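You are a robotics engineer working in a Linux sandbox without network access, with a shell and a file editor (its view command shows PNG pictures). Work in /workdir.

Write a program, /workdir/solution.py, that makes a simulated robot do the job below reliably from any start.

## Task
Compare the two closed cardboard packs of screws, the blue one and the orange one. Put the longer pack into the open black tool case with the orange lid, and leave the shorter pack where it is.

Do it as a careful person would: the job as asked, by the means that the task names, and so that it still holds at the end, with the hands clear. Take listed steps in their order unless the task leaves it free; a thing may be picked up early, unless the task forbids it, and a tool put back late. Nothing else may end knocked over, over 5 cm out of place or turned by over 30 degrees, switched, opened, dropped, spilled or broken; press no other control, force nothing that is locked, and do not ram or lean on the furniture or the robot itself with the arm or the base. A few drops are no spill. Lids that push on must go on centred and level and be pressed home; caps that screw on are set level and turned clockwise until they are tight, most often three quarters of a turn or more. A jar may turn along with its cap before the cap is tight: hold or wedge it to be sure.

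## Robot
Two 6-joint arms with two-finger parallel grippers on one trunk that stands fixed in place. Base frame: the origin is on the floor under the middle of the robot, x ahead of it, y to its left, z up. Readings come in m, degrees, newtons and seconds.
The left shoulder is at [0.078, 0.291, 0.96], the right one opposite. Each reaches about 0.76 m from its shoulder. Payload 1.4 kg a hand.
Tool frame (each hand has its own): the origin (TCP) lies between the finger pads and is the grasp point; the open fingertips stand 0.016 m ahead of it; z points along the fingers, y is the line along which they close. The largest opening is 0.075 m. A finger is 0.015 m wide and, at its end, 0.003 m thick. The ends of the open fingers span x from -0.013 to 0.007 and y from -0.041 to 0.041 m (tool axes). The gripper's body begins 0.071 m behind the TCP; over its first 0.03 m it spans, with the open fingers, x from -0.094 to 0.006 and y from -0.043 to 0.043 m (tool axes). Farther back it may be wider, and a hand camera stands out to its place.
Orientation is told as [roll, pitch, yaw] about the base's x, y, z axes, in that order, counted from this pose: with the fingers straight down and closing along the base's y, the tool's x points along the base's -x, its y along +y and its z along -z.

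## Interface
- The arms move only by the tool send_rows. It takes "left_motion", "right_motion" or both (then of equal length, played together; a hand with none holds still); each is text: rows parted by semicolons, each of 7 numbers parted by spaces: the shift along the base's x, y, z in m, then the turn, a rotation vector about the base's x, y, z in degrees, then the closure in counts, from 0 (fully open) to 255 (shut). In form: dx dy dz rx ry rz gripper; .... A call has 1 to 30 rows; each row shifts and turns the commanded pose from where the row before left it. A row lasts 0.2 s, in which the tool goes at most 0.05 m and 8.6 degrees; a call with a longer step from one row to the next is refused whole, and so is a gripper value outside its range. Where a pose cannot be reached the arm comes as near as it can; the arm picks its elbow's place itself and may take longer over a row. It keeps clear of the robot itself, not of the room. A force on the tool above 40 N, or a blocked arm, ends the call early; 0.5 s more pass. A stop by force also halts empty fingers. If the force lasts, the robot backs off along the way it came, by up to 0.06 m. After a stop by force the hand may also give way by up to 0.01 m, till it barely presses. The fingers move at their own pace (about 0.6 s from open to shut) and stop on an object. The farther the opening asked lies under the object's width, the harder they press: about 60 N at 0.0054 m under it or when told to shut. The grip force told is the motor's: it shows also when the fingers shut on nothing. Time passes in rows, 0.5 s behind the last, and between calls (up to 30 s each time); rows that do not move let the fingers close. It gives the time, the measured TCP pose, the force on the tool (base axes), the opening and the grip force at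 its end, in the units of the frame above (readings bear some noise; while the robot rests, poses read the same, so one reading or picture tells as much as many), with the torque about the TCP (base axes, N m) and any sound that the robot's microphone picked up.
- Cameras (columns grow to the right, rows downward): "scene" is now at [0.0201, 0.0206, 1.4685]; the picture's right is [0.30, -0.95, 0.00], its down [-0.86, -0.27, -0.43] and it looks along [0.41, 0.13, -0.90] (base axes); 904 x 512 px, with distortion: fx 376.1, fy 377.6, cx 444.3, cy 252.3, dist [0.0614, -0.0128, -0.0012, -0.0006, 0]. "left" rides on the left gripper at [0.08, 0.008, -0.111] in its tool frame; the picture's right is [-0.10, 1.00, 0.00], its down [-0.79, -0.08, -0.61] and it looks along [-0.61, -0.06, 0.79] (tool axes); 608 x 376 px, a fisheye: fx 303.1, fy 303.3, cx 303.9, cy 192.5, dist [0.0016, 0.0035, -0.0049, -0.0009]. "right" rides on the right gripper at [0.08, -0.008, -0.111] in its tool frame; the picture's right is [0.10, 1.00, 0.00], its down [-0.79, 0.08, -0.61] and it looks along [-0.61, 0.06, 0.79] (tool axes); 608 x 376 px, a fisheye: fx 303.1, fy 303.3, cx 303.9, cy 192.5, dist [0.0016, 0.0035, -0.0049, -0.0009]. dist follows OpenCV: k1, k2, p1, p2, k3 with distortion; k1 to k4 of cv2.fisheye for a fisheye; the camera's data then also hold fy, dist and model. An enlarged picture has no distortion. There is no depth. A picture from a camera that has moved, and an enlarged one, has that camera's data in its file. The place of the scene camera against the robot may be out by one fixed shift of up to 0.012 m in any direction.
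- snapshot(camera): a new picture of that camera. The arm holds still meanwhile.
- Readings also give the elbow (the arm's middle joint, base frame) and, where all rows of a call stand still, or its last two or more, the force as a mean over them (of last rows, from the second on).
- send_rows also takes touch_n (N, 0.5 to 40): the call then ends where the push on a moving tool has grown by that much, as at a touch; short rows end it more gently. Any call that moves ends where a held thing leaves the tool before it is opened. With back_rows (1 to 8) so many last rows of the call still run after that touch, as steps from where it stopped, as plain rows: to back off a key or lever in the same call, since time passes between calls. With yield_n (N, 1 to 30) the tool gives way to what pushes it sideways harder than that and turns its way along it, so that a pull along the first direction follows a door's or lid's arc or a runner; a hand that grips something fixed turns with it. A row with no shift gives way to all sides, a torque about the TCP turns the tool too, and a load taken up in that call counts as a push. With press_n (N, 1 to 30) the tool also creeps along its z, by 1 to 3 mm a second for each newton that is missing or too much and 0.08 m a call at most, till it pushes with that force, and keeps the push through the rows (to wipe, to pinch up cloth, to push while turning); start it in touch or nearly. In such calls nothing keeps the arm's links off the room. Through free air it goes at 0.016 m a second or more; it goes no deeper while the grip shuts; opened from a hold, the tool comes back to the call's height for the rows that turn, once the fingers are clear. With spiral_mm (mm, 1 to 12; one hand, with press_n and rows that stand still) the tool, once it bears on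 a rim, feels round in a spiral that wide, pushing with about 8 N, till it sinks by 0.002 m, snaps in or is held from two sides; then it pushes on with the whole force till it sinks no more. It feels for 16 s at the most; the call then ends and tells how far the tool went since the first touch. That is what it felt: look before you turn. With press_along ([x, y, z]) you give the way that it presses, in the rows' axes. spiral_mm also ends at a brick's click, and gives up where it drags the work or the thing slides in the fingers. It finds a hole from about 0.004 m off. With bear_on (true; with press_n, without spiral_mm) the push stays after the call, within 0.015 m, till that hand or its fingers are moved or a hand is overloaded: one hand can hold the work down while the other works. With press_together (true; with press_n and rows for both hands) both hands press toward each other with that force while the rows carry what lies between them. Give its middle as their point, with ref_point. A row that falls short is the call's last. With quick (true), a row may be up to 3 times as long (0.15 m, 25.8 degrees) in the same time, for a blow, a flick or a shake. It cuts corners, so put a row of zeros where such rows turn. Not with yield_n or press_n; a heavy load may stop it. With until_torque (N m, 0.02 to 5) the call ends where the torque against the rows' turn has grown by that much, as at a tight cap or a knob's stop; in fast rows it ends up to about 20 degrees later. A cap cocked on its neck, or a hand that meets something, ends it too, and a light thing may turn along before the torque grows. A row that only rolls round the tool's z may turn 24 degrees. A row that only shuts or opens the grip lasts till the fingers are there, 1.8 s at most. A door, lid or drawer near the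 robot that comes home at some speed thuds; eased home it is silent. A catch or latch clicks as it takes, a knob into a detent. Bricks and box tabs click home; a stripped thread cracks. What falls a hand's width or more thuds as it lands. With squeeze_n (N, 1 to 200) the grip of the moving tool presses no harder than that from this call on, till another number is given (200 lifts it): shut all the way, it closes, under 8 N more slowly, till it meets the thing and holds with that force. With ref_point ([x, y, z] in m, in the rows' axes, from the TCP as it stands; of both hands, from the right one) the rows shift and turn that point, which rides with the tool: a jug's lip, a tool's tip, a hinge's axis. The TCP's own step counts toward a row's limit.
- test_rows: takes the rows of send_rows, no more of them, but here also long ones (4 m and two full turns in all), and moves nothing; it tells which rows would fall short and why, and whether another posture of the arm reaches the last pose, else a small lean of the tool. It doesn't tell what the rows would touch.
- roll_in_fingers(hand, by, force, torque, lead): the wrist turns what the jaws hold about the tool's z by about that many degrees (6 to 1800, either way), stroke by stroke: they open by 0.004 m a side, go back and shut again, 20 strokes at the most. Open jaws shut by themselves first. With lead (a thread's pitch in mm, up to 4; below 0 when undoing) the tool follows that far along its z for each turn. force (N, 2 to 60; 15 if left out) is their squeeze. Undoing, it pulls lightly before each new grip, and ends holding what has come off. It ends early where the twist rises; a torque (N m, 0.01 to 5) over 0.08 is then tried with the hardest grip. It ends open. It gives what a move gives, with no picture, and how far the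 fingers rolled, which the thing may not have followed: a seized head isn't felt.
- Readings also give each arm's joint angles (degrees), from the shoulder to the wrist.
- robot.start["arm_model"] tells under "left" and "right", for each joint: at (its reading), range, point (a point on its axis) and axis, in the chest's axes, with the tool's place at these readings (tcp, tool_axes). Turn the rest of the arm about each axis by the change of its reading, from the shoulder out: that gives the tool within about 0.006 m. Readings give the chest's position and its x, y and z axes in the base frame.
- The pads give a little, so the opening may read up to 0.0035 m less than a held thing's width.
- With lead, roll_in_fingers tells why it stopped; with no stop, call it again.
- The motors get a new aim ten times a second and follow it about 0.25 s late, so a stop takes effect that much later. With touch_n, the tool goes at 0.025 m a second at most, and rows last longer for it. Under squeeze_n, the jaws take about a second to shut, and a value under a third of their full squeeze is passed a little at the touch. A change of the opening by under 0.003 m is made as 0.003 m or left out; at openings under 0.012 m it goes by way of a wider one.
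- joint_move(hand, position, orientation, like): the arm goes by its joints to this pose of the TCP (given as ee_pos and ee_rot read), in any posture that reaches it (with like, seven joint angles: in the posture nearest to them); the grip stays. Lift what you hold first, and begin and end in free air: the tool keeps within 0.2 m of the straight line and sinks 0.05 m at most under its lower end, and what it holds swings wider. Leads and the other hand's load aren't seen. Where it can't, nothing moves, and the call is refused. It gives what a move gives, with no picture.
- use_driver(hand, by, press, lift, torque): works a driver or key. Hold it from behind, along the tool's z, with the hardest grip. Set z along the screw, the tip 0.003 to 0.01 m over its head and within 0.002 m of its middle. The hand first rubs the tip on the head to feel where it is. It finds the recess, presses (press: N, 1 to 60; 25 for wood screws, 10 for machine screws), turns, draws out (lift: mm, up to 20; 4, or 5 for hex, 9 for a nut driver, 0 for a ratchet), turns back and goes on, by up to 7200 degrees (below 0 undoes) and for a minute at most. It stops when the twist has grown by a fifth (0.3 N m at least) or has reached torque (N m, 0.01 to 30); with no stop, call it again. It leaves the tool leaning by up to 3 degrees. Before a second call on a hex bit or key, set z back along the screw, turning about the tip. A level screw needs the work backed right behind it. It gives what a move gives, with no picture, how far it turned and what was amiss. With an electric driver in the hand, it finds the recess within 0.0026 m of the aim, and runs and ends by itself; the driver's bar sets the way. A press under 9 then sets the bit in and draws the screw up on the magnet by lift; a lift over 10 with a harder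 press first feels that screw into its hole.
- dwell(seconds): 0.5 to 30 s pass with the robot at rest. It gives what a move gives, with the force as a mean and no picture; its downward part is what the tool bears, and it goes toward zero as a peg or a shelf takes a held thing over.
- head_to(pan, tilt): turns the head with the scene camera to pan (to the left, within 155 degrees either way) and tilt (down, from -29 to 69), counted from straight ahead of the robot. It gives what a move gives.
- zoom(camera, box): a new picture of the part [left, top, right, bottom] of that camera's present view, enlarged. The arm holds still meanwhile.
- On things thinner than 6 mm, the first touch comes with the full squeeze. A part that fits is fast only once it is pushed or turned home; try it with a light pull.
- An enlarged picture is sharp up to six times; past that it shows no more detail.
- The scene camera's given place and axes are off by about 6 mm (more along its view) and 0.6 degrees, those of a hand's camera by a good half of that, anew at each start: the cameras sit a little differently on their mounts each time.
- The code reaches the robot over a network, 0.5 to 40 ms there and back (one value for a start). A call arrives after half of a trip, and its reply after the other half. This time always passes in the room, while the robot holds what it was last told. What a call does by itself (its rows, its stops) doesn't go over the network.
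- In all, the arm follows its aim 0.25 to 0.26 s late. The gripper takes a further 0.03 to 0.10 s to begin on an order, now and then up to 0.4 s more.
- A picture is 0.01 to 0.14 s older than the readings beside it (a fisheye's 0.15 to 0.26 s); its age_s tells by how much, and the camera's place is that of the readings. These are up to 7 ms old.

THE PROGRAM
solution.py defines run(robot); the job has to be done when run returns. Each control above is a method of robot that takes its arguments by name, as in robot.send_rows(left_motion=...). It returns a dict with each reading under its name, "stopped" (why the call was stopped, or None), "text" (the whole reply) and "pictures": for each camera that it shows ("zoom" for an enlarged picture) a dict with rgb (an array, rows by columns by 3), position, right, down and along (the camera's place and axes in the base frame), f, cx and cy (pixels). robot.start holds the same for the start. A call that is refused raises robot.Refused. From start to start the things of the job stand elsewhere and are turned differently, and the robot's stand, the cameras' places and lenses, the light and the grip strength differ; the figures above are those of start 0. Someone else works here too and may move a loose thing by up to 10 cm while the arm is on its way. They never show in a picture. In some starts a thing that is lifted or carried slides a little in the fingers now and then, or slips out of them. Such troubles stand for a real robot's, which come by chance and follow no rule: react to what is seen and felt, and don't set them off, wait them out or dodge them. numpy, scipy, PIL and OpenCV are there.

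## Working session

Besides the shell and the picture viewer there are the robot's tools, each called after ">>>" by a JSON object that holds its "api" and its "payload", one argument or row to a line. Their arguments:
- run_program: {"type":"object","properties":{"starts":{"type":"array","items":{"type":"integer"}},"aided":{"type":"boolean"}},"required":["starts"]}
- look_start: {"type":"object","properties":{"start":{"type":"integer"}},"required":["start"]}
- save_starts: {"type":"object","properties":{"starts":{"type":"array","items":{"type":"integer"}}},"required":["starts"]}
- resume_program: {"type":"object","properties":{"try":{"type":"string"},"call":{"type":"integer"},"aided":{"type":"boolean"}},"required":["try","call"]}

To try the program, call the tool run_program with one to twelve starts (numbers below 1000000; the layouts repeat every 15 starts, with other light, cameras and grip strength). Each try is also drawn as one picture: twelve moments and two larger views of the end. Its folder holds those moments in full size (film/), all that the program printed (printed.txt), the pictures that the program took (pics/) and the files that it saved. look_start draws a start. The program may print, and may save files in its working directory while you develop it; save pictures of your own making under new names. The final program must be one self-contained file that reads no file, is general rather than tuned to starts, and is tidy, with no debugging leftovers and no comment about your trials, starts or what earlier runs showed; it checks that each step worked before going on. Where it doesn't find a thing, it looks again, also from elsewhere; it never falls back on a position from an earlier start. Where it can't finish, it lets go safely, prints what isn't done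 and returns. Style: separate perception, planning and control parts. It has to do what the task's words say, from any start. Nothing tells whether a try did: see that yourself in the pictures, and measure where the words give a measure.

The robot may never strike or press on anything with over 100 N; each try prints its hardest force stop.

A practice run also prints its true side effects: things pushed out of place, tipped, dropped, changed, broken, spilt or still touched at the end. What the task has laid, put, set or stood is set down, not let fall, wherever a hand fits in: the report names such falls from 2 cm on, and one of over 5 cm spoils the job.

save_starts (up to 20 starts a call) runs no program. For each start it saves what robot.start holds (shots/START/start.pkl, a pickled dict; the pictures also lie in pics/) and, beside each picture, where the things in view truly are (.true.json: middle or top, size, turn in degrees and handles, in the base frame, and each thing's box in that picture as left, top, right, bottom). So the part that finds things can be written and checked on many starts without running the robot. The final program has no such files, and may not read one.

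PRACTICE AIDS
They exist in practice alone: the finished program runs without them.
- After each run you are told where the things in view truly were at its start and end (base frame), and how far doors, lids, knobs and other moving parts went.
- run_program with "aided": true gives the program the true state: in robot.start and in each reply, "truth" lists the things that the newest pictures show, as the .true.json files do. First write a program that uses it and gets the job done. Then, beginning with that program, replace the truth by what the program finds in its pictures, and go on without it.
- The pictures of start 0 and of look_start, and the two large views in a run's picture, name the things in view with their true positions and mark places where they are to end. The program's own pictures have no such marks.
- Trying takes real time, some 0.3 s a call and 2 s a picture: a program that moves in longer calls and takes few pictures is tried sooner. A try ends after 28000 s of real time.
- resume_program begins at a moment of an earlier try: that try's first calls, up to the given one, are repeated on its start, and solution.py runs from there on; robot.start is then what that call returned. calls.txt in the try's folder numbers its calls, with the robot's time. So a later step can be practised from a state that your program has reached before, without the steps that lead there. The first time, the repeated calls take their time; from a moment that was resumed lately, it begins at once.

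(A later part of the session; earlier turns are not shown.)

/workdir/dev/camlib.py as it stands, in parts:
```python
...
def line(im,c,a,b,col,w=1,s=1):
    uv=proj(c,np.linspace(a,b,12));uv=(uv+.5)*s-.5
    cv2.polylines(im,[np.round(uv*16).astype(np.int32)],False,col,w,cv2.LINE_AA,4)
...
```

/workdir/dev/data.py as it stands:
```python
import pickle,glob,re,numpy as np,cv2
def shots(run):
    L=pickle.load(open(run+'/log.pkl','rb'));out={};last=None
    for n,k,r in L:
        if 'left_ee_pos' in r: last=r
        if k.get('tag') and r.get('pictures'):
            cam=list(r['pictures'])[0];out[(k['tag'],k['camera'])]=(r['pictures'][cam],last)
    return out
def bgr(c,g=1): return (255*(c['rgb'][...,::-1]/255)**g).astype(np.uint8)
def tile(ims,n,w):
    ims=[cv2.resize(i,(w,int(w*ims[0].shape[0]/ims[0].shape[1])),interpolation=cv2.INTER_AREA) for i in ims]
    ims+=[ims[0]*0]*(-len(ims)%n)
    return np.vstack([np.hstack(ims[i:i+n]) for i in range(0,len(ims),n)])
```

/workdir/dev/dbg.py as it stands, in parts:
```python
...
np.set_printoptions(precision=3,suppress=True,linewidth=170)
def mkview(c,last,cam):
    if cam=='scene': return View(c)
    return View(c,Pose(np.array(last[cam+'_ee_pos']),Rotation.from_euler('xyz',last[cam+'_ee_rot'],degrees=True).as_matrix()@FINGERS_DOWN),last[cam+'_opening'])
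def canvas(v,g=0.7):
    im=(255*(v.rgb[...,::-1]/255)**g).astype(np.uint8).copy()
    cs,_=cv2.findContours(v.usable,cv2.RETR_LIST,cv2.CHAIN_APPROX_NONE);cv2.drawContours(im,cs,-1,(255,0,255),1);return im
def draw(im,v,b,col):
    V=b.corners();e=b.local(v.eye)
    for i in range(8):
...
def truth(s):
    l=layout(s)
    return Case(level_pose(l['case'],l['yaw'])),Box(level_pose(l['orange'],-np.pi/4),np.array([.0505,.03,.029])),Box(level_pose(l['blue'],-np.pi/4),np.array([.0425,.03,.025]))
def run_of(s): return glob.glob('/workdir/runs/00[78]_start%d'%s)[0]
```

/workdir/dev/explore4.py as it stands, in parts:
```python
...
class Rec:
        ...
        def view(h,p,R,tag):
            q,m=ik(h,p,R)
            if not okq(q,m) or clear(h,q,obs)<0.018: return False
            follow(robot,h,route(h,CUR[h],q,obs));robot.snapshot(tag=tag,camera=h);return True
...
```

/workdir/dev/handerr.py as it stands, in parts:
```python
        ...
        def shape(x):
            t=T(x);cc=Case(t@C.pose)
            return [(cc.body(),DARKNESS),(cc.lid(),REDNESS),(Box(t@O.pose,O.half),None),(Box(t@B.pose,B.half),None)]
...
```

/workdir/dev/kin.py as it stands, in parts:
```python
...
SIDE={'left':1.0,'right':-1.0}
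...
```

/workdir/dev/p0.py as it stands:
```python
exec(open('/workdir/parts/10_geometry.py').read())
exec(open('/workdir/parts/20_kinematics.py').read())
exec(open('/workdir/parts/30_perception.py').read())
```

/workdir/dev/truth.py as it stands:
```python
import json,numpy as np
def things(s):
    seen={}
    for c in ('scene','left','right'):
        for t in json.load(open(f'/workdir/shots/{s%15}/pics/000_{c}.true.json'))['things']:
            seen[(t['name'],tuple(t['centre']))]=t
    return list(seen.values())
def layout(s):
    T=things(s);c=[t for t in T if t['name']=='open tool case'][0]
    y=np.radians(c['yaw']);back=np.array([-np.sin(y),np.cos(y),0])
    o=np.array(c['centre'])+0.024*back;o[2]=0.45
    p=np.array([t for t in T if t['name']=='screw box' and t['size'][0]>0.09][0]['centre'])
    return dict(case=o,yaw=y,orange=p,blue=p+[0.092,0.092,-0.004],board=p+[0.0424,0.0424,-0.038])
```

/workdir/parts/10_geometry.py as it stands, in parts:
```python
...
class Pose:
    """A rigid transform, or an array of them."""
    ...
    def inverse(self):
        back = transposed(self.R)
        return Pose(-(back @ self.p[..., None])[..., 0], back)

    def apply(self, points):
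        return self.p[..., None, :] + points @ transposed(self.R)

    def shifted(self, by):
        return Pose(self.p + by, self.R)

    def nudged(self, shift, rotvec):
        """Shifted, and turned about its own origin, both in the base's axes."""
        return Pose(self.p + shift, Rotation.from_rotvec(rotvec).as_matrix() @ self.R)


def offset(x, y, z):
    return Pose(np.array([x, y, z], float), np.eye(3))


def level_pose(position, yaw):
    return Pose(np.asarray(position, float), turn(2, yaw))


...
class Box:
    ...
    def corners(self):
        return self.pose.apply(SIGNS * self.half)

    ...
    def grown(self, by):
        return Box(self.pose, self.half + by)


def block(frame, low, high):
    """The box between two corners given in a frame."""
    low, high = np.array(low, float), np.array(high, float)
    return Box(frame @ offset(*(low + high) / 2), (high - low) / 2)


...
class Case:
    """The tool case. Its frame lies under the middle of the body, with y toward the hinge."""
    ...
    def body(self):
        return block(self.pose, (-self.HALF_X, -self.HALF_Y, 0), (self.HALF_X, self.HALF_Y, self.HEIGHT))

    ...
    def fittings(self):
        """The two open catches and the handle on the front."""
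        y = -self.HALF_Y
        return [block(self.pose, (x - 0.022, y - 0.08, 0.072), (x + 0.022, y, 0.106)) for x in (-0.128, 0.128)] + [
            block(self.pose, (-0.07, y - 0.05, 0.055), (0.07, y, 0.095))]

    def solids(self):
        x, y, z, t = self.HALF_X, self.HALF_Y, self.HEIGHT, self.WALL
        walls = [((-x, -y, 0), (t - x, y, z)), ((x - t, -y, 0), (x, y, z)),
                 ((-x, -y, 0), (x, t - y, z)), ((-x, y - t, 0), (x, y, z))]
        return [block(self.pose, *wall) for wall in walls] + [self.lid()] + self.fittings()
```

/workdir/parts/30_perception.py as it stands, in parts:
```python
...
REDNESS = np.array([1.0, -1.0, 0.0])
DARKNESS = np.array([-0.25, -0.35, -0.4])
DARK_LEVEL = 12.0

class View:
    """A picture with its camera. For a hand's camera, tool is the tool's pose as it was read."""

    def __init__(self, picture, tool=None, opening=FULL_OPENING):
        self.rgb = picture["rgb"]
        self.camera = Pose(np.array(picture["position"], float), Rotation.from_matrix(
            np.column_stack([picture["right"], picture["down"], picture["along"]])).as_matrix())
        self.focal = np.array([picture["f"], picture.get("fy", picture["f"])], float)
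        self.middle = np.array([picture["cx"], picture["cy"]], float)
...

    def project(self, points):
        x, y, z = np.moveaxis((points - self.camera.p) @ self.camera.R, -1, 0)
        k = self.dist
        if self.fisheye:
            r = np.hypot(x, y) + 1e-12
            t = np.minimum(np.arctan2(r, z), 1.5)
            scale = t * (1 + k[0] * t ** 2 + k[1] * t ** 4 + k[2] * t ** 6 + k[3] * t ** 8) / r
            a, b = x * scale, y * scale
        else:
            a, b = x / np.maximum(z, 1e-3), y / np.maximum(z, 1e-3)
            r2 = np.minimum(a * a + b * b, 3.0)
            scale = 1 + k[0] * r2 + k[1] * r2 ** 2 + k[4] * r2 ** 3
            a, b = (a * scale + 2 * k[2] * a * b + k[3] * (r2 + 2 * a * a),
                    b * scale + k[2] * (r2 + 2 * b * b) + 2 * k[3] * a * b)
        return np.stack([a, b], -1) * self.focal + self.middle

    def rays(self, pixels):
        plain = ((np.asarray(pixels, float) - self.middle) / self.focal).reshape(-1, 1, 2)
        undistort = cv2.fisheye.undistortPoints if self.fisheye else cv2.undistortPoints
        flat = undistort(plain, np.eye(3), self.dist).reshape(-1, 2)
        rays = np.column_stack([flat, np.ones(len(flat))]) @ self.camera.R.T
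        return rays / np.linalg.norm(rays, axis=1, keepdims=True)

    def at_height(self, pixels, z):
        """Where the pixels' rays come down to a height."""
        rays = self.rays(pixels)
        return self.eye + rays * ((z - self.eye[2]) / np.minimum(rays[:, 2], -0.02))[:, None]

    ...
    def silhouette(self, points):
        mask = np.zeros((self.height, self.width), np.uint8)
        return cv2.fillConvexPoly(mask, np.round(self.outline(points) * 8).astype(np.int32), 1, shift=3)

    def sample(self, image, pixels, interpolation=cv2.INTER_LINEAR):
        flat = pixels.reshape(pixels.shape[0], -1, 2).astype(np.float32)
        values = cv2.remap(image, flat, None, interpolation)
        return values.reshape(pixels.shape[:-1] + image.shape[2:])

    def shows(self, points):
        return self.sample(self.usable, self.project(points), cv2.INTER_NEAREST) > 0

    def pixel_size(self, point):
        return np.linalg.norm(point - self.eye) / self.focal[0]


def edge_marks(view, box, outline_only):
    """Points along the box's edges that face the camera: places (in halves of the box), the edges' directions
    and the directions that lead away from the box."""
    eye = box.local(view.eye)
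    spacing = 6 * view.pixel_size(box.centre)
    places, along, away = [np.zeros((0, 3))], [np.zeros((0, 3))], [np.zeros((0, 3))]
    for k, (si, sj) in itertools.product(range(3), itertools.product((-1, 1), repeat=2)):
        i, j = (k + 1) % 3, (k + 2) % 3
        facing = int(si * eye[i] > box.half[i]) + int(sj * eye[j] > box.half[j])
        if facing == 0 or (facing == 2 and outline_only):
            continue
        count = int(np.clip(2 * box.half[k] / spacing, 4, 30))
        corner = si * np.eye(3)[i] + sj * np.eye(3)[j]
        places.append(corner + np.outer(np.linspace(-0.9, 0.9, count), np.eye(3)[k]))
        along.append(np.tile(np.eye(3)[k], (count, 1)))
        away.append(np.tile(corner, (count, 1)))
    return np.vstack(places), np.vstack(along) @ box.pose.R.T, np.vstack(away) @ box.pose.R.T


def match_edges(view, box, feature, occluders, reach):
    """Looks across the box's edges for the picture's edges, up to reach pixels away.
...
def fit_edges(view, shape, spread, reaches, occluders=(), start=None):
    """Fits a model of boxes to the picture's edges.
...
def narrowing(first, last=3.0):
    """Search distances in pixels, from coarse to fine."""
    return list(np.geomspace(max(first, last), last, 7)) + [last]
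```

View /tmp/a.png

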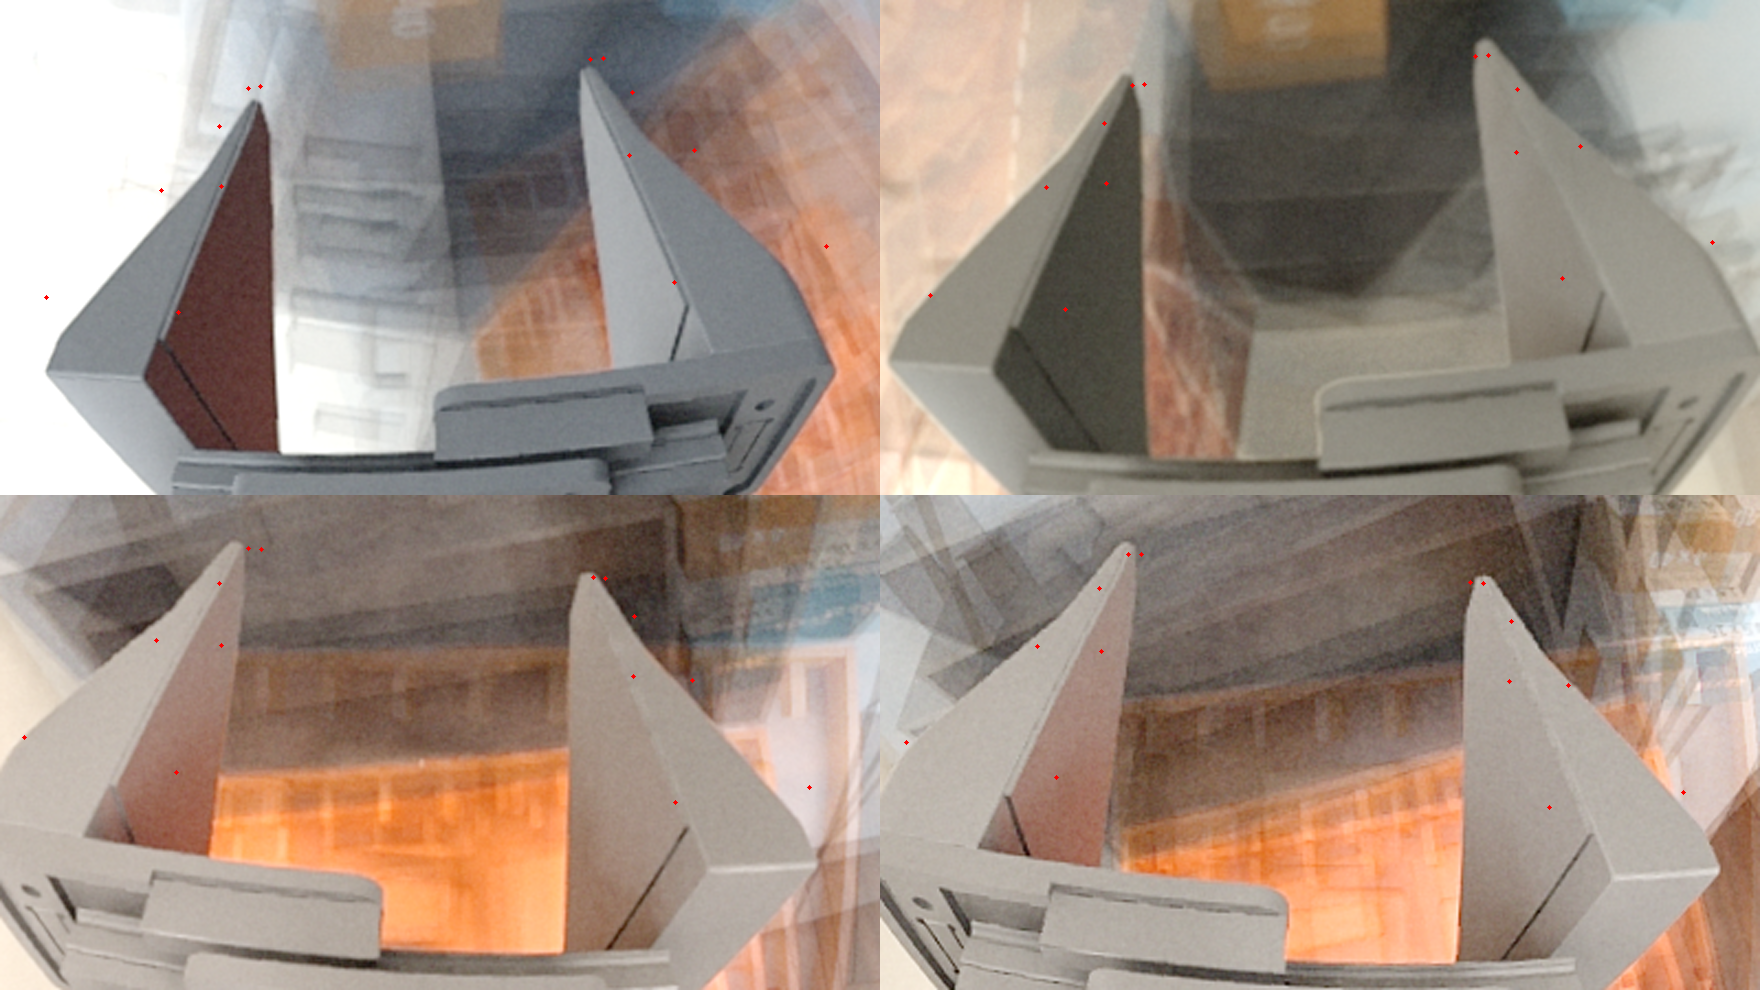

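```bash
cd /workdir; cat > dev/fingers.py <<'E'
exec(open('/workdir/dev/dbg.py').read())
from scipy.optimize import minimize
def lines(th):
    rear=[(-0.008+th[0],0.0375,0.016+th[6]),(-0.045+th[1],0.0375,-0.022)]
    outer=[(0.005,0.0405+th[2],0.016+th[6]),(0.006,0.043+th[3],0),(0.006,0.048+th[4],-0.02),(0.006,0.060+th[5],-0.04)]
    tip=[(0.005,0.0375,0.016+th[6]),outer[0]]
    P=[];A=[]
    for L,n in ((rear,14),(outer,6),(tip,3)):
        for a,b in zip(L,L[1:]):
            a,b=np.array(a),np.array(b)
            for s in (1,-1):
                P.append((a+np.outer((np.arange(n)+.5)/n,b-a))*[1,s,1]);A.append(np.tile((b-a)*[1,s,1],(n,1)))
    return np.vstack(P),np.vstack(A)
def prep(v):
    return np.dstack([cv2.Sobel(v.log,cv2.CV_32F,1,0)/8,cv2.Sobel(v.log,cv2.CV_32F,0,1)/8])
def score(v,G,P,A,sh):
    W=v.tool.apply(P);t=v.project(v.tool.apply(P+0.01*A))-v.project(W);t/=np.linalg.norm(t,axis=1,keepdims=True)
    uv=v.project(W[None]-(sh@v.tool.R.T)[:,None])
    gx=v.sample(G[...,:3].copy(),uv);gy=v.sample(G[...,3:].copy(),uv)
    return np.sqrt(np.linalg.norm(gx*t[:,1:]-gy*t[:,:1],axis=-1)).mean(1)
g=np.array(list(itertools.product(np.arange(-4,5),repeat=3)),float)
def find(v,G,P,A):
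    c=np.zeros(3)
    for st in (0.0018,0.0006,0.0002):
        sh=c+g*st;sc=score(v,G,P,A,sh);c=sh[sc.argmax()]
    return c,sc.max()
V=[];singles=[]
for s in range(15):
    S=shots(run_of(s))
    for cam in SIDE:
        vs=[mkview(c,l,k[1]) for k,(c,l) in S.items() if k[1]==cam]
        if len(vs)<3: continue
        v=mkview(*[(c,l) for k,(c,l) in S.items() if k[1]==cam][0],cam);v.log=np.mean([x.log for x in vs],0);V.append((v,prep(v)));singles.append(vs)
th=np.zeros(7)
for it in range(5):
    P,A=lines(th);sh=np.array([find(v,G,P,A)[0] for v,G in V]);print('mean',sh.mean(0)*1000,'sd',sh.std(0)*1000)
    sh-=sh.mean(0)*[1,0,1]
    f=lambda t:-np.mean([score(v,G,*lines(t/1000),s[None])[0] for (v,G),s in zip(V,sh)])
    t=th*1000
    for rep in range(2):
        for i in range(7):
            c=[t+d*np.eye(7)[i] for d in (-2,-1,-.5,-.2,0,.2,.5,1,2)];t=c[int(np.argmin([f(x) for x in c]))]
    th=t/1000;print(t,f(t))
P,A=lines(th);err=[]
for (v,G),vs in zip(V,singles):
    c=find(v,G,P,A)[0];e=np.array([find(x,prep(x),P,A)[0]-c for x in vs])*1000;err+=list(e);print((c*1000).round(1),np.abs(e).max(0).round(1),end=' | ')
print(np.std(err,0))
E
time python3 dev/fingers.py
```

```text
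mean [-1.209  0.435  3.965] sd [3.202 1.803 3.245]
[ 4.   4.   1.  -0.2  0.2 -2.5 -0.8] -0.44592720024626054
mean [ 0.061  0.478 -0.591] sd [3.372 1.808 3.087]
[ 3.2  8.   1.  -0.2  0.4 -2.7  0.7] -0.4751533496060982
mean [ 0.087  0.565 -0.296] sd [3.25  1.784 2.478]
[ 2.2 10.5  0.6 -0.2  0.4 -2.9  1.2] -0.4919402423950159
mean [-0.035  0.591  0.035] sd [3.35  1.779 2.53 ]
[ 2.2 11.2  0.6 -0.2  0.4 -2.9  1.4] -0.4955016290422684
mean [ 0.043  0.583 -0.078] sd [3.366 1.786 2.585]
[ 2.  11.2  0.6 -0.2  0.4 -2.9  1.4] -0.4958168517640885
[-2.8 -0.4 -0.4] [0.6 0.4 0.8] | [ 1.8  0.4 -1.4] [0.8 0.6 1. ] | [1.  0.8 1. ] [0.4 0.6 1.2] | [-1.8  4.   1.8] [0.2 0.6 1.2] | [ 5.2  1.4 -0.6] [0.6 0.4 5. ] | [ 3.6  1.4 -0.6] [0.2 0.2 1.4] | [-5.2  1.4  4.6] [0.6 0.4 1.8] | [ 7.   1.8 -5.8] [0.2 0.2 1.4] | [-2.6  2.2  2. ] [0.4 0.2 1.6] | [ 0.4 -1.8 -0.6] [0.6 0.6 1.2] | [-1.2  2.4  1.2] [0.6 0.2 0.6] | [-4.4  0.8  3.2] [0.6 0.4 1.8] | [-3.8  4.  -0.4] [0.2 0.4 0.4] | [ 2.8  0.2 -0.8] [0.6 0.4 0.8] | [-4.2  0.8  4.2] [0.4 0.2 0.8] | [ 2.4 -3.2 -0.6] [1.8 1.  4.8] | [ 3.2 -2.8 -4. ] [0.4 0.4 1.8] | [-5.2  0.4  4.2] [0.6 0.4 2. ] | [ 2.4  1.6 -0.2] [0.4 0.2 2.4] | [ 1.  -1.4 -1.6] [0.6 0.4 0.4] | [ 2.2  0.4 -3.2] [0.8 0.4 1. ] | [ 0.6  0.  -0.2] [1.  0.6 2.4] | [-2.4 -0.8 -1.4] [0.4 0.2 1.4] | [0.382 0.254 1.043]
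real	0m44.096s
user	0m41.732s
sys	0m0.866s
```

```bash
cd /workdir; cat > /tmp/t.py <<'E'
exec(open('/workdir/dev/dbg.py').read())
rows={}
for s in range(15):
    S=shots(run_of(s));C,O,B=truth(s)
    for k,(c,l) in S.items():
        if k[0] not in('scene','zpack','pack0_20','pack15_9'): continue
        v=mkview(c,l,k[1]);L=np.log(cv2.GaussianBlur(v.rgb.astype(np.float32),(0,0),1.3)+3)
        a,b=L[...,0]-L[...,1],L[...,2]-L[...,1]
        def reg(name,pts,sel=None):
            m=(v.silhouette(pts)>0)&(v.usable>0)
            if m.sum()>20: rows.setdefault((name,k[1]),[]).append([np.median(a[m]),np.median(b[m]),np.median(v.rgb[m].mean(-1))])
        top=lambda X:X.pose.apply(SIGNS[1::2]*X.half*[.8,.8,1])
        reg('orange',top(O));reg('blue',top(B));reg('lid',C.lid().grown(-0.01).corners());reg('body',C.body().grown(-0.03).corners())
        t=O.centre+[-0.04,0.17,-0.047];reg('table',t+SIGNS*[.03,.03,0])
        t=O.centre+[0.06,0.22,-0.047];reg('table2',t+SIGNS*[.02,.02,0])
        if k[0]=='pack15_9': reg('card',O.pose.apply(SIGNS[:4]*O.half*[1,.7,.6]))
for k,r in sorted(rows.items()):
    r=np.array(r);print(k,len(r),'a',np.percentile(r[:,0],[0,10,50,90,100]).round(2),'b',np.percentile(r[:,1],[0,10,50,90,100]).round(2),'I',np.percentile(r[:,2],[0,50,100]).round(0))
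E
python3 /tmp/t.py
```

```text
('blue', 'left') 27 a [-0.61 -0.61 -0.56 -0.49 -0.47] b [0.12 0.14 0.2  0.28 0.32] I [31. 52. 66.]
('blue', 'scene') 30 a [-0.6  -0.59 -0.51 -0.43 -0.42] b [0.11 0.15 0.19 0.23 0.29] I [30. 59. 81.]
('body', 'left') 27 a [-0.13 -0.03  0.06  0.14  0.17] b [-0.27 -0.15 -0.04  0.07  0.14] I [ 7. 21. 32.]
('body', 'scene') 30 a [0.09 0.12 0.17 0.72 0.8 ] b [-0.45 -0.37 -0.15 -0.09 -0.02] I [ 10.  21. 115.]
('card', 'left') 14 a [0.14 0.17 0.23 0.28 0.29] b [-0.52 -0.51 -0.42 -0.31 -0.3 ] I [36. 69. 96.]
('lid', 'left') 19 a [0.76 0.88 0.95 1.02 1.04] b [-0.89 -0.8  -0.67 -0.5  -0.3 ] I [34. 56. 86.]
('lid', 'scene') 20 a [0.72 0.76 0.97 1.07 1.75] b [-0.96 -0.95 -0.7  -0.41 -0.36] I [ 20.  62. 120.]
('orange', 'left') 27 a [0.49 0.5  0.56 0.63 0.68] b [-0.78 -0.74 -0.6  -0.5  -0.45] I [23. 49. 71.]
('orange', 'scene') 30 a [0.38 0.49 0.56 0.61 0.62] b [-0.74 -0.66 -0.6  -0.49 -0.31] I [26. 58. 88.]
('table', 'scene') 30 a [-0.18 -0.15 -0.12 -0.07 -0.05] b [-0.02  0.03  0.07  0.12  0.18] I [ 40.  94. 138.]
('table2', 'scene') 30 a [-0.18 -0.17 -0.11 -0.08 -0.06] b [0.02 0.04 0.07 0.15 0.17] I [ 55.  96. 140.]
```

```bash
cd /workdir; python3 - <<'E'
s=open('parts/30_perception.py').read()
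a=s.index('class View:');b=s.index('    def project(self')
s=s[:a]+'''# The open fingers' outline as a hand's camera sees it: the rear edge, the outer edge and the tip (tool frame).
FINGER_LINES = (((-0.006, 0.0375, 0.0174), (-0.0338, 0.0375, -0.022), 14),
                ((0.005, 0.0411, 0.0174), (0.006, 0.0428, 0.0), 6),
                ((0.006, 0.0428, 0.0), (0.006, 0.0484, -0.02), 6),
                ((0.006, 0.0484, -0.02), (0.006, 0.0571, -0.04), 6),
                ((0.005, 0.0375, 0.0174), (0.005, 0.0411, 0.0174), 3))

# A rough idea of a pack, only to begin the search with: its half sizes and its top's height over the table.
PACK_GUESS, PACK_TOP_GUESS = np.array([0.046, 0.03, 0.027]), 0.07


class View:
    """A picture with its camera."""

    def __init__(self, picture):
        self.rgb = picture["rgb"]
        self.camera = Pose(np.array(picture["position"], float), Rotation.from_matrix(
            np.column_stack([picture["right"], picture["down"], picture["along"]])).as_matrix())
        self.focal = np.array([picture["f"], picture.get("fy", picture["f"])], float)
        self.middle = np.array([picture["cx"], picture["cy"]], float)
        self.fisheye = picture.get("model") == "fisheye"
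        self.dist = np.array(picture.get("dist", np.zeros(5)), float)
        self.height, self.width = self.rgb.shape[:2]
        levels = self.rgb.astype(np.float32)
        self.log = np.log(cv2.GaussianBlur(levels, (0, 0), 0.9) + DARK_LEVEL)
        smooth = np.log(cv2.GaussianBlur(levels, (0, 0), 1.3) + 3.0)
        self.red, self.blue = smooth[..., 0] - smooth[..., 1], smooth[..., 2] - smooth[..., 1]
        self.usable = np.zeros((self.height, self.width), np.uint8)
        self.usable[2:-2, 2:-2] = 1
        if self.fisheye:
            rows, columns = np.indices(self.usable.shape)
            self.usable[np.hypot(columns - self.middle[0], rows - self.middle[1]) > 0.52 * self.width] = 0

    @property
    def eye(self):
        return self.camera.p

    def ignore_hand(self, tool, opening):
        """Leaves out the part of a hand's picture that the hand itself fills."""
        tip = [(0.006, 0.0, 0.018), (-0.007, 0.0, 0.018), (0.006, 0.004, 0.018)]
        root = [(0.006, 0.0, -0.07), (-0.065, 0.0, -0.07), (-0.046, 0.0, -0.04),
                (0.006, 0.021, -0.04), (0.006, 0.027, -0.052), (0.006, 0.027, -0.07)]
        parts = [(np.array(tip + root) + [0, opening / 2, 0]) * [1, side, 1] for side in (-1, 1)]
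        parts.append(block(offset(0, 0, 0), (-0.094, -0.045, -0.11), (0.006, 0.045, -0.052)).corners())
        for part in parts:
            self.usable[widened(self.silhouette(tool.apply(part)), 5)] = 0

    def ignore_balls(self, centres, radii):
        for centre, pixel, radius in zip(centres, self.project(centres), radii):
            size = (radius + 0.025) / self.pixel_size(centre)
            cv2.circle(self.usable, tuple(int(c) for c in np.clip(pixel, -5000, 5000)), int(1.15 * size), 0, -1)

'''+s[b:]
s=s.replace('''def edge_marks(''','''def widened(mask, pixels):
    return cv2.dilate(mask.astype(np.uint8), np.ones((2 * pixels + 1, 2 * pixels + 1), np.uint8)) > 0


def blobs(mask, least):
    """The pixels (column, row) of each connected patch of a mask, the largest first."""
    mask = cv2.morphologyEx(mask.astype(np.uint8), cv2.MORPH_OPEN, np.ones((3, 3), np.uint8))
    _, labels, stats, _ = cv2.connectedComponentsWithStats(mask)
    order = [i for i in 1 + np.argsort(-stats[1:, cv2.CC_STAT_AREA]) if stats[i, cv2.CC_STAT_AREA] >= least]
    return [np.argwhere(labels == i)[:, ::-1] for i in order]


def camera_offset(view, tool):
    """How far a hand's camera sits from its given place (tool axes), told by where it sees the open fingers."""
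    points, along = [], []
    for (a, b, count), side in itertools.product(FINGER_LINES, (-1, 1)):
        a, b = np.array(a) * [1, side, 1], np.array(b) * [1, side, 1]
        points.append(a + np.outer((np.arange(count) + 0.5) / count, b - a))
        along.append(np.tile(b - a, (count, 1)))
    points, along = np.vstack(points), np.vstack(along)
    tangent = view.project(tool.apply(points + 0.01 * along)) - view.project(tool.apply(points))
    tangent /= np.linalg.norm(tangent, axis=1, keepdims=True)
    across, down = cv2.Sobel(view.log, cv2.CV_32F, 1, 0), cv2.Sobel(view.log, cv2.CV_32F, 0, 1)
    grid = np.array(list(itertools.product(range(-5, 6), repeat=3)), float)
    best = np.zeros(3)
    for step in (0.0018, 0.0004):
        shifts = best + step * grid
        pixels = view.project(tool.apply(points - shifts[:, None]))
        contrast = view.sample(across, pixels) * tangent[:, 1:] - view.sample(down, pixels) * tangent[:, :1]
        best = shifts[np.argmax(np.sqrt(np.linalg.norm(contrast, axis=-1)).mean(1))]
    return best


def edge_marks(''')
s+='''def overlap(outline, other):
    shared, _ = cv2.intersectConvexConvex(outline, other)
    return shared / (cv2.contourArea(outline) + cv2.contourArea(other) - shared + 1e-9)


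def case_parts(case):
    return [(case.body(), DARKNESS), (case.lid(), REDNESS)]


def refit_case(view, case, spread=0.03, height_spread=0.03, occluders=()):
    """The case's pose from its edges, near a guess, and the share of its edges that bear it out."""
    def moved(x):
        return Case(case.pose.nudged(x[:3], x[3] * UP))

    x, support = fit_edges(view, lambda x: case_parts(moved(x)), [spread, spread, height_spread, 3 * spread],
                           narrowing(0.8 * spread / view.pixel_size(case.body().centre)),
                           case.fittings() + list(occluders))
    return moved(x), support


def find_case(view):
    """Finds the case by its orange lid: tries every heading, then fits the likeliest ones."""
    orange = (view.red > 0.58) & (view.blue < -0.22) & (view.usable > 0)
    patches = blobs(cv2.morphologyEx(orange.astype(np.uint8), cv2.MORPH_CLOSE, np.ones((5, 5), np.uint8)), 150)
    if not patches:
        return None
    lid = max(patches, key=lambda p: (view.red[p[:, 1], p[:, 0]] - 0.58).sum())
    hull = cv2.convexHull(lid.astype(np.float32))[:, 0]
    ray = view.rays(lid.mean(0))[0]
    brightness = view.log.mean(-1)
    guesses = []
    for yaw in np.radians(np.arange(0, 360, 5)):
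        lid_offset, distance = Case(level_pose(np.zeros(3), yaw)).lid().centre, 1.0
        for _ in range(4):
            case = Case(level_pose(view.eye + distance * ray - lid_offset, yaw))
            outline = view.outline(case.lid().corners())
            distance *= np.sqrt(cv2.contourArea(outline) / cv2.contourArea(hull))
        body = (view.silhouette(case.body().corners()) > 0) & ~orange
        if body.any():
            guesses.append((overlap(outline, hull) - 0.25 * brightness[body].mean(), case))
    guesses.sort(key=lambda guess: -guess[0])
    fits = [refit_case(view, case, 0.05, 0.06) for _, case in guesses[:4]]
    case, support = max(fits, key=lambda fit: fit[1], default=(None, 0.0))
    return case if support > 0.5 else None


def upright(box):
    """The same box with its z as near upward as can be and its x along the longer of the other sides."""
    z = int(np.argmax(np.abs(box.pose.R[2])))
    x, y = sorted({0, 1, 2} - {z}, key=lambda k: -box.half[k])
    up, ahead = box.pose.R[:, z] * np.sign(box.pose.R[2, z]), box.pose.R[:, x]
    return Box(Pose(box.centre, np.column_stack([ahead, np.cross(up, ahead), up])), box.half[[x, y, z]])


def paint(view, colour):
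    """The pixels that have a pack's printed colour."""
    if colour == "blue":
        return (view.red < -0.32) & (view.blue > 0.0) & (view.blue < 0.42)
    return (view.red > 0.35) & (view.red < 0.8) & (view.blue < -0.3)


def free_pixels(view, boxes):
    """The usable pixels that show none of these boxes."""
    free = view.usable > 0
    for box in boxes:
        free &= view.silhouette(box.grown(0.008).corners()) == 0
    return free


def refit_pack(view, pack, shift, lean, yaw, size=1e-5, occluders=(), reach=0.012):
    """A pack's box from its edges, near a guess. The spreads tell how far each may differ from the guess."""
    def moved(x):
        return Box(pack.pose.nudged(x[:3] - x[8] * UP, x[3:6]), pack.half + x[6:])

    spread = np.concatenate([np.broadcast_to(shift, 3), [lean, lean, yaw], np.broadcast_to(size, 3)])
    x, support = fit_edges(view, lambda x: [(moved(x), None)], spread,
                           narrowing(reach / view.pixel_size(pack.centre), 2.5), occluders)
    return moved(x), support


def measure_pack(view, colour, case):
    """Finds a pack that lies with its printed top up, and measures it."""
    top = case.table_z + PACK_TOP_GUESS
    mask = paint(view, colour) & free_pixels(view, [case.lid()])
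    best, best_support = None, 0.6
    for patch in blobs(mask, 30)[:8]:
        middle, sides, angle = cv2.minAreaRect(view.at_height(patch, top)[:, :2].astype(np.float32))
        if not (0.06 < max(sides) < 0.16 and 0.035 < min(sides) < 0.1):
            continue
        yaw = np.radians(angle if sides[0] > sides[1] else angle + 90)
        for half in (np.array([max(sides) / 2, *PACK_GUESS[1:]]), np.array([*sorted(sides)[::-1], 0.054]) / 2):
            guess = Box(level_pose([*middle, top - half[2]], yaw), half)
            pack, support = refit_pack(view, guess, (0.01, 0.01, 1e-4), 1e-3, 0.15, (0.008, 0.004, 0.003),
                                       [case.lid()], reach=0.008)
            if support > best_support and view.shows(pack.corners()[1::2]).all():
                best, best_support = pack, support
    return best


'''
open('parts/30_perception.py','w').write(s)
s=open('dev/dbg.py').read()
a=s.index('def mkview');b=s.index('def canvas')
s=s[:a]+'''def mkview(c,last,cam):
    v=View(c)
    if cam=='scene': return v
    v.tool=Pose(np.array(last[cam+'_ee_pos']),Rotation.from_euler('xyz',last[cam+'_ee_rot'],degrees=True).as_matrix()@FINGERS_DOWN)
    v.camera=v.camera.shifted(v.tool.R@camera_offset(v,v.tool));v.ignore_hand(v.tool,last[cam+'_opening'])
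    return v
def yawof(P,per=360): return (np.degrees(np.arctan2(P.R[1,0],P.R[0,0]))+per/2)%per-per/2
'''+s[b:]
open('dev/dbg.py','w').write(s)
E
cat > /tmp/t.py <<'E'
exec(open('/workdir/dev/dbg.py').read())
import time
for s in range(15):
    S=shots(run_of(s));C,O,B=truth(s);t=time.time()
    v=mkview(*S[('scene','scene')],'scene');c=find_case(v)
    if c is None: print(s,'NO CASE');continue
    z=mkview(*S[('zcase','scene')],'scene');c2,sup=refit_case(z,c,0.012,0.02)
    out='%2d case %s %s %.1f sup %.2f'%(s,((c.pose.p-C.pose.p)*1000).round(),((c2.pose.p-C.pose.p)*1000).round(),yawof(C.pose.inverse()@c2.pose),sup)
    zp=mkview(*S[('zpack','scene')],'scene')
    for col,T in (('orange',O),('blue',B)):
        p0=measure_pack(v,col,c2);p=measure_pack(zp,col,c2)
        out+=' | %s '%(None if p0 is None else (p0.half[0]*2000).round())+('None' if p is None else '%s %s %.1f'%((p.half*2000).round(1),((p.centre-T.centre)*1000).round(),yawof(T.pose.inverse()@p.pose,180)))
    print(out,'%.1fs'%(time.time()-t))
E
python3 /tmp/t.py
```

```text
 0 case [ 18. -10. -19.] [ 12.  -8. -11.] 0.1 sup 0.76 | 104.0 [103.4  61.2  58.8] [ 12.  -4. -17.] 0.1 | 83.0 [85.7 60.7 51. ] [ 9. -4. -9.] -0.1 0.5s
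 1 case [ -6.  -6. -18.] [ -7.  -6. -17.] 0.2 sup 0.80 | 105.0 [103.5  61.9  58.8] [ -7.  -1. -24.] -0.5 | 86.0 [86.1 61.2 50.3] [ -7.  -2. -15.] -0.6 0.5s
 2 case [-2. -7.  3.] [-0. -9.  3.] -0.0 sup 0.87 | 104.0 [102.2  60.4  57.8] [ 3. -7. -2.] -0.5 | 83.0 [84.7 58.9 50.2] [ 0. -9.  5.] -0.5 0.5s
 3 case [2. 5. 1.] [2. 5. 1.] -0.2 sup 0.99 | 102.0 [102.2  61.   56.3] [ 3.  6. -4.] -0.1 | 84.0 [85.  58.9 52.4] [1. 5. 2.] 0.1 0.5s
 4 case [ 4. -6. -3.] [ 4. -7. -1.] 0.5 sup 0.93 | 104.0 [101.3  60.5  57.5] [ 5. -5. -7.] -0.2 | 84.0 [84.6 60.1 49. ] [ 2. -8.  2.] -0.2 0.5s
 5 case [ 9. 11. -2.] [ 9. 10. -1.] 0.9 sup 0.99 | 102.0 [101.9  60.7  56.7] [ 9.  8. -6.] 0.5 | 83.0 [84.9 60.7 53.4] [ 5.  7. -1.] 0.5 0.5s
 6 case [ 8. 15. 11.] [ 8. 14. 14.] 0.7 sup 0.85 | 103.0 [102.1  60.7  55.9] [ 8. 12.  9.] 0.9 | 83.0 [84.7 59.9 49.5] [ 3. 11. 17.] 0.7 0.4s
 7 case [-4.  4. 15.] [1. 3. 4.] 0.1 sup 0.58 | 102.0 [101.7  60.7  56.9] [ 3.  3. -1.] 0.0 | 84.0 [84.9 60.5 53.9] [1. 0. 4.] 0.0 0.4s
 8 case [  8.   2. -26.] [  7.   1. -23.] 1.4 sup 0.75 | 106.0 [103.9  61.1  59.7] [ 11.   4. -30.] 0.4 | 87.0 [86.5 60.  51.7] [  8.   6. -22.] 0.5 0.4s
 9 case [-12.  -1.  -5.] [ -9.   1. -10.] -0.2 sup 0.92 | 105.0 [102.   67.   42.5] [-9.  3. -8.] -0.1 | 84.0 [84.9 60.4 48.8] [-10.   2.  -8.] -0.3 0.5s
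10 case [ -6.   0. -16.] [ -5.   1. -19.] -0.8 sup 0.78 | 106.0 [102.2  62.2  55.3] [ -5.   4. -23.] -0.3 | 83.0 [85.  60.1 50. ] [ -7.   2. -17.] -0.3 0.5s
11 case [3. 8. 8.] [ 5. 10.  6.] 0.3 sup 0.92 | 104.0 [102.   61.2  54.5] [6. 9. 2.] 0.3 | 84.0 [84.9 60.9 47.2] [3. 8. 9.] 0.3 0.4s
12 case [ 6.  4. -7.] [ 9.  2. -9.] -0.3 sup 0.64 | 106.0 [103.3  61.5  58. ] [ 11.   3. -15.] 0.3 | 85.0 [85.8 60.6 50. ] [ 9.  3. -7.] 0.1 0.4s
13 case [2. 9. 7.] [2. 8. 6.] 0.4 sup 0.77 | 103.0 [103.3  61.1  57.2] [ 2.  7. -0.] 0.6 | 84.0 [85.4 60.4 50.1] [-2.  7.  7.] 0.3 0.4s
14 case [ 5. 11.  3.] [ 5. 10.  4.] 0.1 sup 0.85 | 103.0 [101.6  61.   55.6] [ 5. 12. -1.] 0.1 | 84.0 [85.  61.  53.5] [ 3. 10.  4.] 0.2 0.4s
```

```bash
cd /workdir; python3 - <<'E'
s=open('parts/30_perception.py').read()
a=s.index('def measure_pack(')
s=s[:a]+'''def painted_tops(view, colour, height, lid):
    """Middle, heading and sides of each patch that could be a pack's printed top at about this height."""
    tops = []
    for patch in blobs(paint(view, colour) & free_pixels(view, [lid]), 30)[:8]:
        middle, sides, angle = cv2.minAreaRect(view.at_height(patch, height)[:, :2].astype(np.float32))
        if 0.05 < max(sides) < 0.17 and 0.03 < min(sides) < 0.11:
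            yaw = np.radians(angle if sides[0] > sides[1] else angle + 90)
            tops.append((np.array([*middle, height]), yaw, max(sides), min(sides)))
    return tops


def measure_pack(view, colour, case):
    """Finds a pack that lies with its printed top up and in full view, and measures it."""
    best, best_support = None, 0.6
    for middle, yaw, length, width in painted_tops(view, colour, case.table_z + PACK_TOP_GUESS, case.lid()):
        half = np.array([length / 2, *PACK_GUESS[1:]])
        for side in (0, -1, 1):
            # The colour runs a little way down the labelled side, so the top may lie off the patch's middle.
            guess = Box(level_pose(middle, yaw) @ offset(0, side * (width / 2 - half[1]), -half[2]), half)
            pack, support = refit_pack(view, guess, (0.01, 0.01, 1e-4), 0.04 if view.fisheye else 1e-3, 0.15,
                                       (0.008, 0.0015, 0.002), [case.lid()], reach=0.006)
            if support > best_support and view.shows(pack.corners()[1::2]).all():
                best, best_support = pack, support
    return best


def card(view):
    """The pixels that have the colour of bare cardboard."""
    return (view.red > 0.1) & (view.red < 0.4) & (view.blue < -0.27) & (view.log.mean(-1) > np.log(35.0))


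def pack_pixels(view, colour, others):
    """The pixels that could show this pack, whichever side is up."""
    return (paint(view, colour) | card(view)) & free_pixels(view, others)


def filled_share(view, mask, box):
    inside = (view.silhouette(box.corners()) > 0) & (view.usable > 0)
    return mask[inside].mean() if inside.sum() > 20 else 0.0


def locate_pack(view, colour, last, case, others, radius):
    """Finds a pack of known size within a radius of where it last was, on whichever side it lies now."""
    hiding = case.solids() + list(others)
    mask = pack_pixels(view, colour, [case.lid()] + list(others))

    def judged(guess, reach, lean):
        pack, support = refit_pack(view, guess, 0.012, lean, 0.2, occluders=hiding, reach=reach)
        return support * min(1.0, filled_share(view, mask, pack) / 0.35), pack

    fits = [judged(last, 0.008, 0.04)]
    if fits[0][0] < 0.8:
        guesses = []
        for patch in blobs(mask, 0.0006 / view.pixel_size(last.centre) ** 2)[:12]:
            hull = cv2.convexHull(patch.astype(np.float32))[:, 0]
            for half in (np.sort(last.half)[::-1], np.roll(np.sort(last.half)[::-1], -1)):
                middle = view.at_height(hull.mean(0), case.table_z + 0.01 + half[2])[0]
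                if np.linalg.norm(middle - last.centre) < radius:
                    boxes = [Box(level_pose(middle, yaw), half) for yaw in np.radians(np.arange(0, 180, 15))]
                    guesses += [(overlap(view.outline(box.corners()), hull), box) for box in boxes]
        guesses.sort(key=lambda guess: -guess[0])
        fits += [judged(box, 0.016, lean) for _, box in guesses[:6] for lean in (0.04, 0.25)]
        fits = [judged(pack, 0.006, 0.1) for _, pack in sorted(fits, key=lambda fit: -fit[0])[:3]]
    score, pack = max(fits, key=lambda fit: fit[0])
    return upright(pack) if score > 0.55 else None


def register(view, tool, case, packs, spread, occluders=()):
    """Brings a hand's picture and the known things into agreement.

    The things may shift together, and the hand may be turned about its TCP, by about spread (metres, radians).
    Gives the common shift, the hand's turn, the case and the packs.
    """
    colours = list(packs)

    def things(x):
        return (Case(case.pose.nudged(x[:3] + x[6:9], x[9] * UP)),
                {c: Box(packs[c].pose.shifted(x[:3] + x[10 + 3 * i:13 + 3 * i]), packs[c].half)
                 for i, c in enumerate(colours)})

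    def shape(x):
        seen = tool @ tool.nudged(np.zeros(3), x[3:6]).inverse()
        new_case, new_packs = things(x)
        return case_parts(Case(seen @ new_case.pose)) + [(Box(seen @ p.pose, p.half), None) for p in new_packs.values()]

    spreads = np.array([spread[0]] * 3 + [spread[1]] * 3 + [0.003] * 3 + [0.008] + [0.003] * 3 * len(colours))
    starts = [np.zeros(len(spreads))]
    for colour, pack in packs.items():
        top = pack.centre + pack.half[2] * UP
        for middle, *_ in painted_tops(view, colour, top[2], case.lid()):
            if np.linalg.norm(middle - top) < 4 * spread[0]:
                starts.append(np.concatenate([middle - top, np.zeros(len(spreads) - 3)]))
    reach = view.focal[0] * (spread[1] + spread[0] / 0.3)
    fits = [fit_edges(view, shape, spreads, narrowing(share * reach), case.fittings() + list(occluders), start)
            for start in starts for share in (0.35, 0.8)]
    x, support = max(fits, key=lambda fit: fit[1] - 0.005 * np.sum((fit[0] / spreads) ** 2))
    return (x[:3], x[3:6], *things(x)) if support > 0.45 else None


def edge_support(view, parts, occluders=()):
    """How many of the parts' edge marks are in view, and the share of them that the picture bears out."""
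    hits = []
    for box, feature in parts:
        others = [b.grown(-0.002) for b, _ in parts if b is not box] + list(occluders)
        places, found, normal, strength = match_edges(view, box, feature, others, 4.0)
        miss = ((view.project(box.pose.apply(places * box.half)) - found) * normal).sum(1)
        hits.extend((strength > 0.05) & (np.abs(miss) < 2.5))
    return len(hits), float(np.mean(hits)) if hits else 0.0


def held_pack(view, tool, pack):
    """Where a pack lies in the fingers: it can only slide between the pads and turn about their line."""
    def moved(x):
        return Box(pack.pose.nudged(tool.R @ x[:3], tool.R @ x[3:]), pack.half)

    spread = np.array([0.008, 0.002, 0.008, 0.02, 0.15, 0.02])
    starts = [np.array([0, 0, sunk, 0, turned, 0]) for sunk in (0.0, 0.01) for turned in (0.0, -0.25, 0.25)]
    fits = [fit_edges(view, lambda x: [(moved(x), None)], spread, narrowing(20.0, 4.0), start=s) for s in starts]
    x, support = max(fits, key=lambda fit: fit[1] - 0.01 * np.sum((fit[0] / spread) ** 2))
    return moved(x) if support > 0.4 else None


def bare_table(view, table_z):
    """Gives a function that tells for points on the table's top whether the picture shows them bare."""
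    tint = cv2.GaussianBlur(view.blue - view.red, (0, 0), 1.5)
    bluish = (tint > 0.08) & (view.red > -0.3) & (view.usable > 0) & (view.log.mean(-1) > np.log(38.0))
    mask = cv2.morphologyEx(bluish.astype(np.uint8), cv2.MORPH_CLOSE, np.ones((7, 7), np.uint8))

    def is_bare(xy):
        points = np.concatenate([xy, np.full(xy.shape[:-1] + (1,), table_z)], -1)
        return view.sample(mask, view.project(points), cv2.INTER_NEAREST) > 0

    return is_bare


'''
open('parts/30_perception.py','w').write(s)
E
cat > /tmp/t.py <<'E'
exec(open('/workdir/dev/dbg.py').read())
import time
for s in range(15):
    S=shots(run_of(s));C,O,B=truth(s);t=time.time()
    v=mkview(*S[('scene','scene')],'scene');c=find_case(v)
    z=mkview(*S[('zcase','scene')],'scene');c,sup=refit_case(z,c,0.012,0.02)
    zp=mkview(*S[('zpack','scene')],'scene');P={col:measure_pack(zp,col,c) for col in ('orange','blue')}
    out='%2d %s'%(s,(P['orange'].half*2000).round())
    for tag in ('pack0_12','pack35_15'):
        if (tag,'left') not in S: continue
        h=mkview(*S[(tag,'left')],'left')
        r=register(h,h.tool,c,P,(0.015,0.05))
        if r is None: out+=' NOREG';continue
        sh,rv,c2,P2=r
        h.camera=h.tool.nudged(0,rv)@h.tool.inverse()@h.camera
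        p=locate_pack(h,'orange',P2['orange'],c2,[P2['blue']],0.2)
        far=Box(P2['orange'].pose.nudged([0.05,-0.04,0],[0,0,0.6]),P2['orange'].half)
        p3=locate_pack(h,'orange',far,c2,[P2['blue']],0.2)
        out+=' | r%s case%s pack%s ln%.1f yw%.1f re%s'%(np.degrees(rv).round(1),((c2.pose.p-C.pose.p)*1000).round(),((p.centre-O.centre)*1000).round(),np.degrees(np.arccos(p.pose.R[2,2])),yawof(O.pose.inverse()@p.pose,180),None if p3 is None else round(1000*np.linalg.norm(p3.centre-p.centre)))
    print(out,'%.1fs'%(time.time()-t))
E
python3 /tmp/t.py
```

```text
 0 [103.  61.  59.] | r[-0.1 -0.6 -2.3] case[ 2. -5. -4.] pack[ 2. -2. -7.] ln0.4 yw0.2 re12 | r[ 0.7 -1.5 -2.1] case[ 6. -5. -6.] pack[ 5. -5. -8.] ln0.8 yw-0.2 re0 2.2s
 1 [103.  62.  59.] | r[-2.4 -1.3  0.8] case[ 0. -3. -4.] pack[ 1.  1. -7.] ln0.5 yw-0.6 re0 | r[-2.1 -2.2  0. ] case[-2. -8. -6.] pack[-1. -5. -7.] ln0.9 yw-0.7 re0 2.3s
 2 [102.  60.  58.] | r[ 1.7 -0.4  0.8] case[-1. -4. -0.] pack[ 1. -1. -2.] ln0.6 yw-0.6 re0 | r[0.7 1.2 1. ] case[ 0. -7.  3.] pack[ 2. -3.  1.] ln0.8 yw-1.1 re0 2.2s
 3 [102.  61.  56.] | r[ 0.9 -3.3  1.4] case[-0.  3. -2.] pack[ 1.  3. -5.] ln0.6 yw-0.2 re0 | r[ 0.4 -2.7  2.1] case[-2. -3. -4.] pack[-1. -2. -5.] ln0.1 yw0.6 re4 2.1s
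 4 [101.  60.  57.] | r[ 1.2  1.2 -0.1] case[ 0. -3. -2.] pack[ 1. -1. -6.] ln0.6 yw-0.3 re12 | r[-0.2  1.8 -0.1] case[-0.  0.  4.] pack[2. 2. 0.] ln0.4 yw-0.3 re0 2.3s
 5 [102.  61.  57.] | r[ 1.3  1.  -0.9] case[ 1. -2. -1.] pack[ 0. -6. -5.] ln0.4 yw0.6 re0 | r[ 1.   0.2 -0.7] case[4. 2. 4.] pack[ 3. -1.  1.] ln0.2 yw0.8 re15 2.2s
 6 [102.  61.  56.] | r[0.8 0.9 1.3] case[ 4. -2.  1.] pack[ 2. -4. -1.] ln0.6 yw0.7 re1 | r[-0.9  1.4  1.2] case[5. 1. 8.] pack[ 2.  1. 11.] ln1.2 yw-0.4 re8 2.1s
 7 [102.  61.  57.] | r[ 0.7 -2.   0.5] case[-1.  1. -2.] pack[ 0.  0. -5.] ln0.8 yw-0.1 re12 | r[ 0.9 -2.1 -0.6] case[-2. -5. -2.] pack[-0. -4. -2.] ln1.5 yw-0.5 re21 2.4s
 8 [104.  61.  59.] | r[ 0.1 -1.8  0.7] case[  0.  -2. -11.] pack[  4.  -4. -12.] ln0.1 yw-0.4 re1 1.1s
 9 [102.  61.  58.] | r[ 0.9 -1.9 -0.3] case[-5. -4. -1.] pack[-1. -1. -4.] ln0.5 yw-0.2 re13 | r[ 1.5 -1.3 -1. ] case[ -1. -11.  -4.] pack[ 1. -8. -3.] ln0.6 yw-0.7 re0 2.1s
10 [102.  61.  59.] | r[1.  1.1 2. ] case[ 0. -8. -5.] pack[ 0. -6. -6.] ln0.9 yw-0.3 re9 | r[0.1 2.8 1.4] case[-1. -7.  1.] pack[ 0. -4. -0.] ln1.3 yw-0.6 re0 2.2s
11 [102.  61.  55.] | r[-0.7 -3.3  4.2] case[ 2.  0. -3.] pack[ 3. -0. -3.] ln0.9 yw0.1 re13 | r[-1.3 -1.8  2.7] case[-0. -8. -7.] pack[  3. -10.  -7.] ln1.5 yw-0.0 re0 2.5s
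12 [103.  62.  58.] | r[-2.2  3.   0.8] case[-2.  1.  2.] pack[-2.  3.  1.] ln0.6 yw-1.1 re27 1.2s
13 [103.  61.  57.] | r[-0.8 -2.5  0.7] case[ 4. -1.  4.] pack[ 2. -0. -4.] ln0.8 yw0.6 re28 | r[-1.3 -4.3  0.4] case[ 6. -1. -8.] pack[ 3. -2. -7.] ln0.1 yw1.5 re0 2.0s
14 [102.  61.  56.] | r[ 2.6 -1.6 -4.9] case[-1. -1. -3.] pack[-1. -2. -6.] ln0.3 yw0.4 re13 | r[ 3.4 -1.2 -4.4] case[-1. -7.  1.] pack[-5. -2.  5.] ln0.6 yw-0.2 re28 2.2s
```

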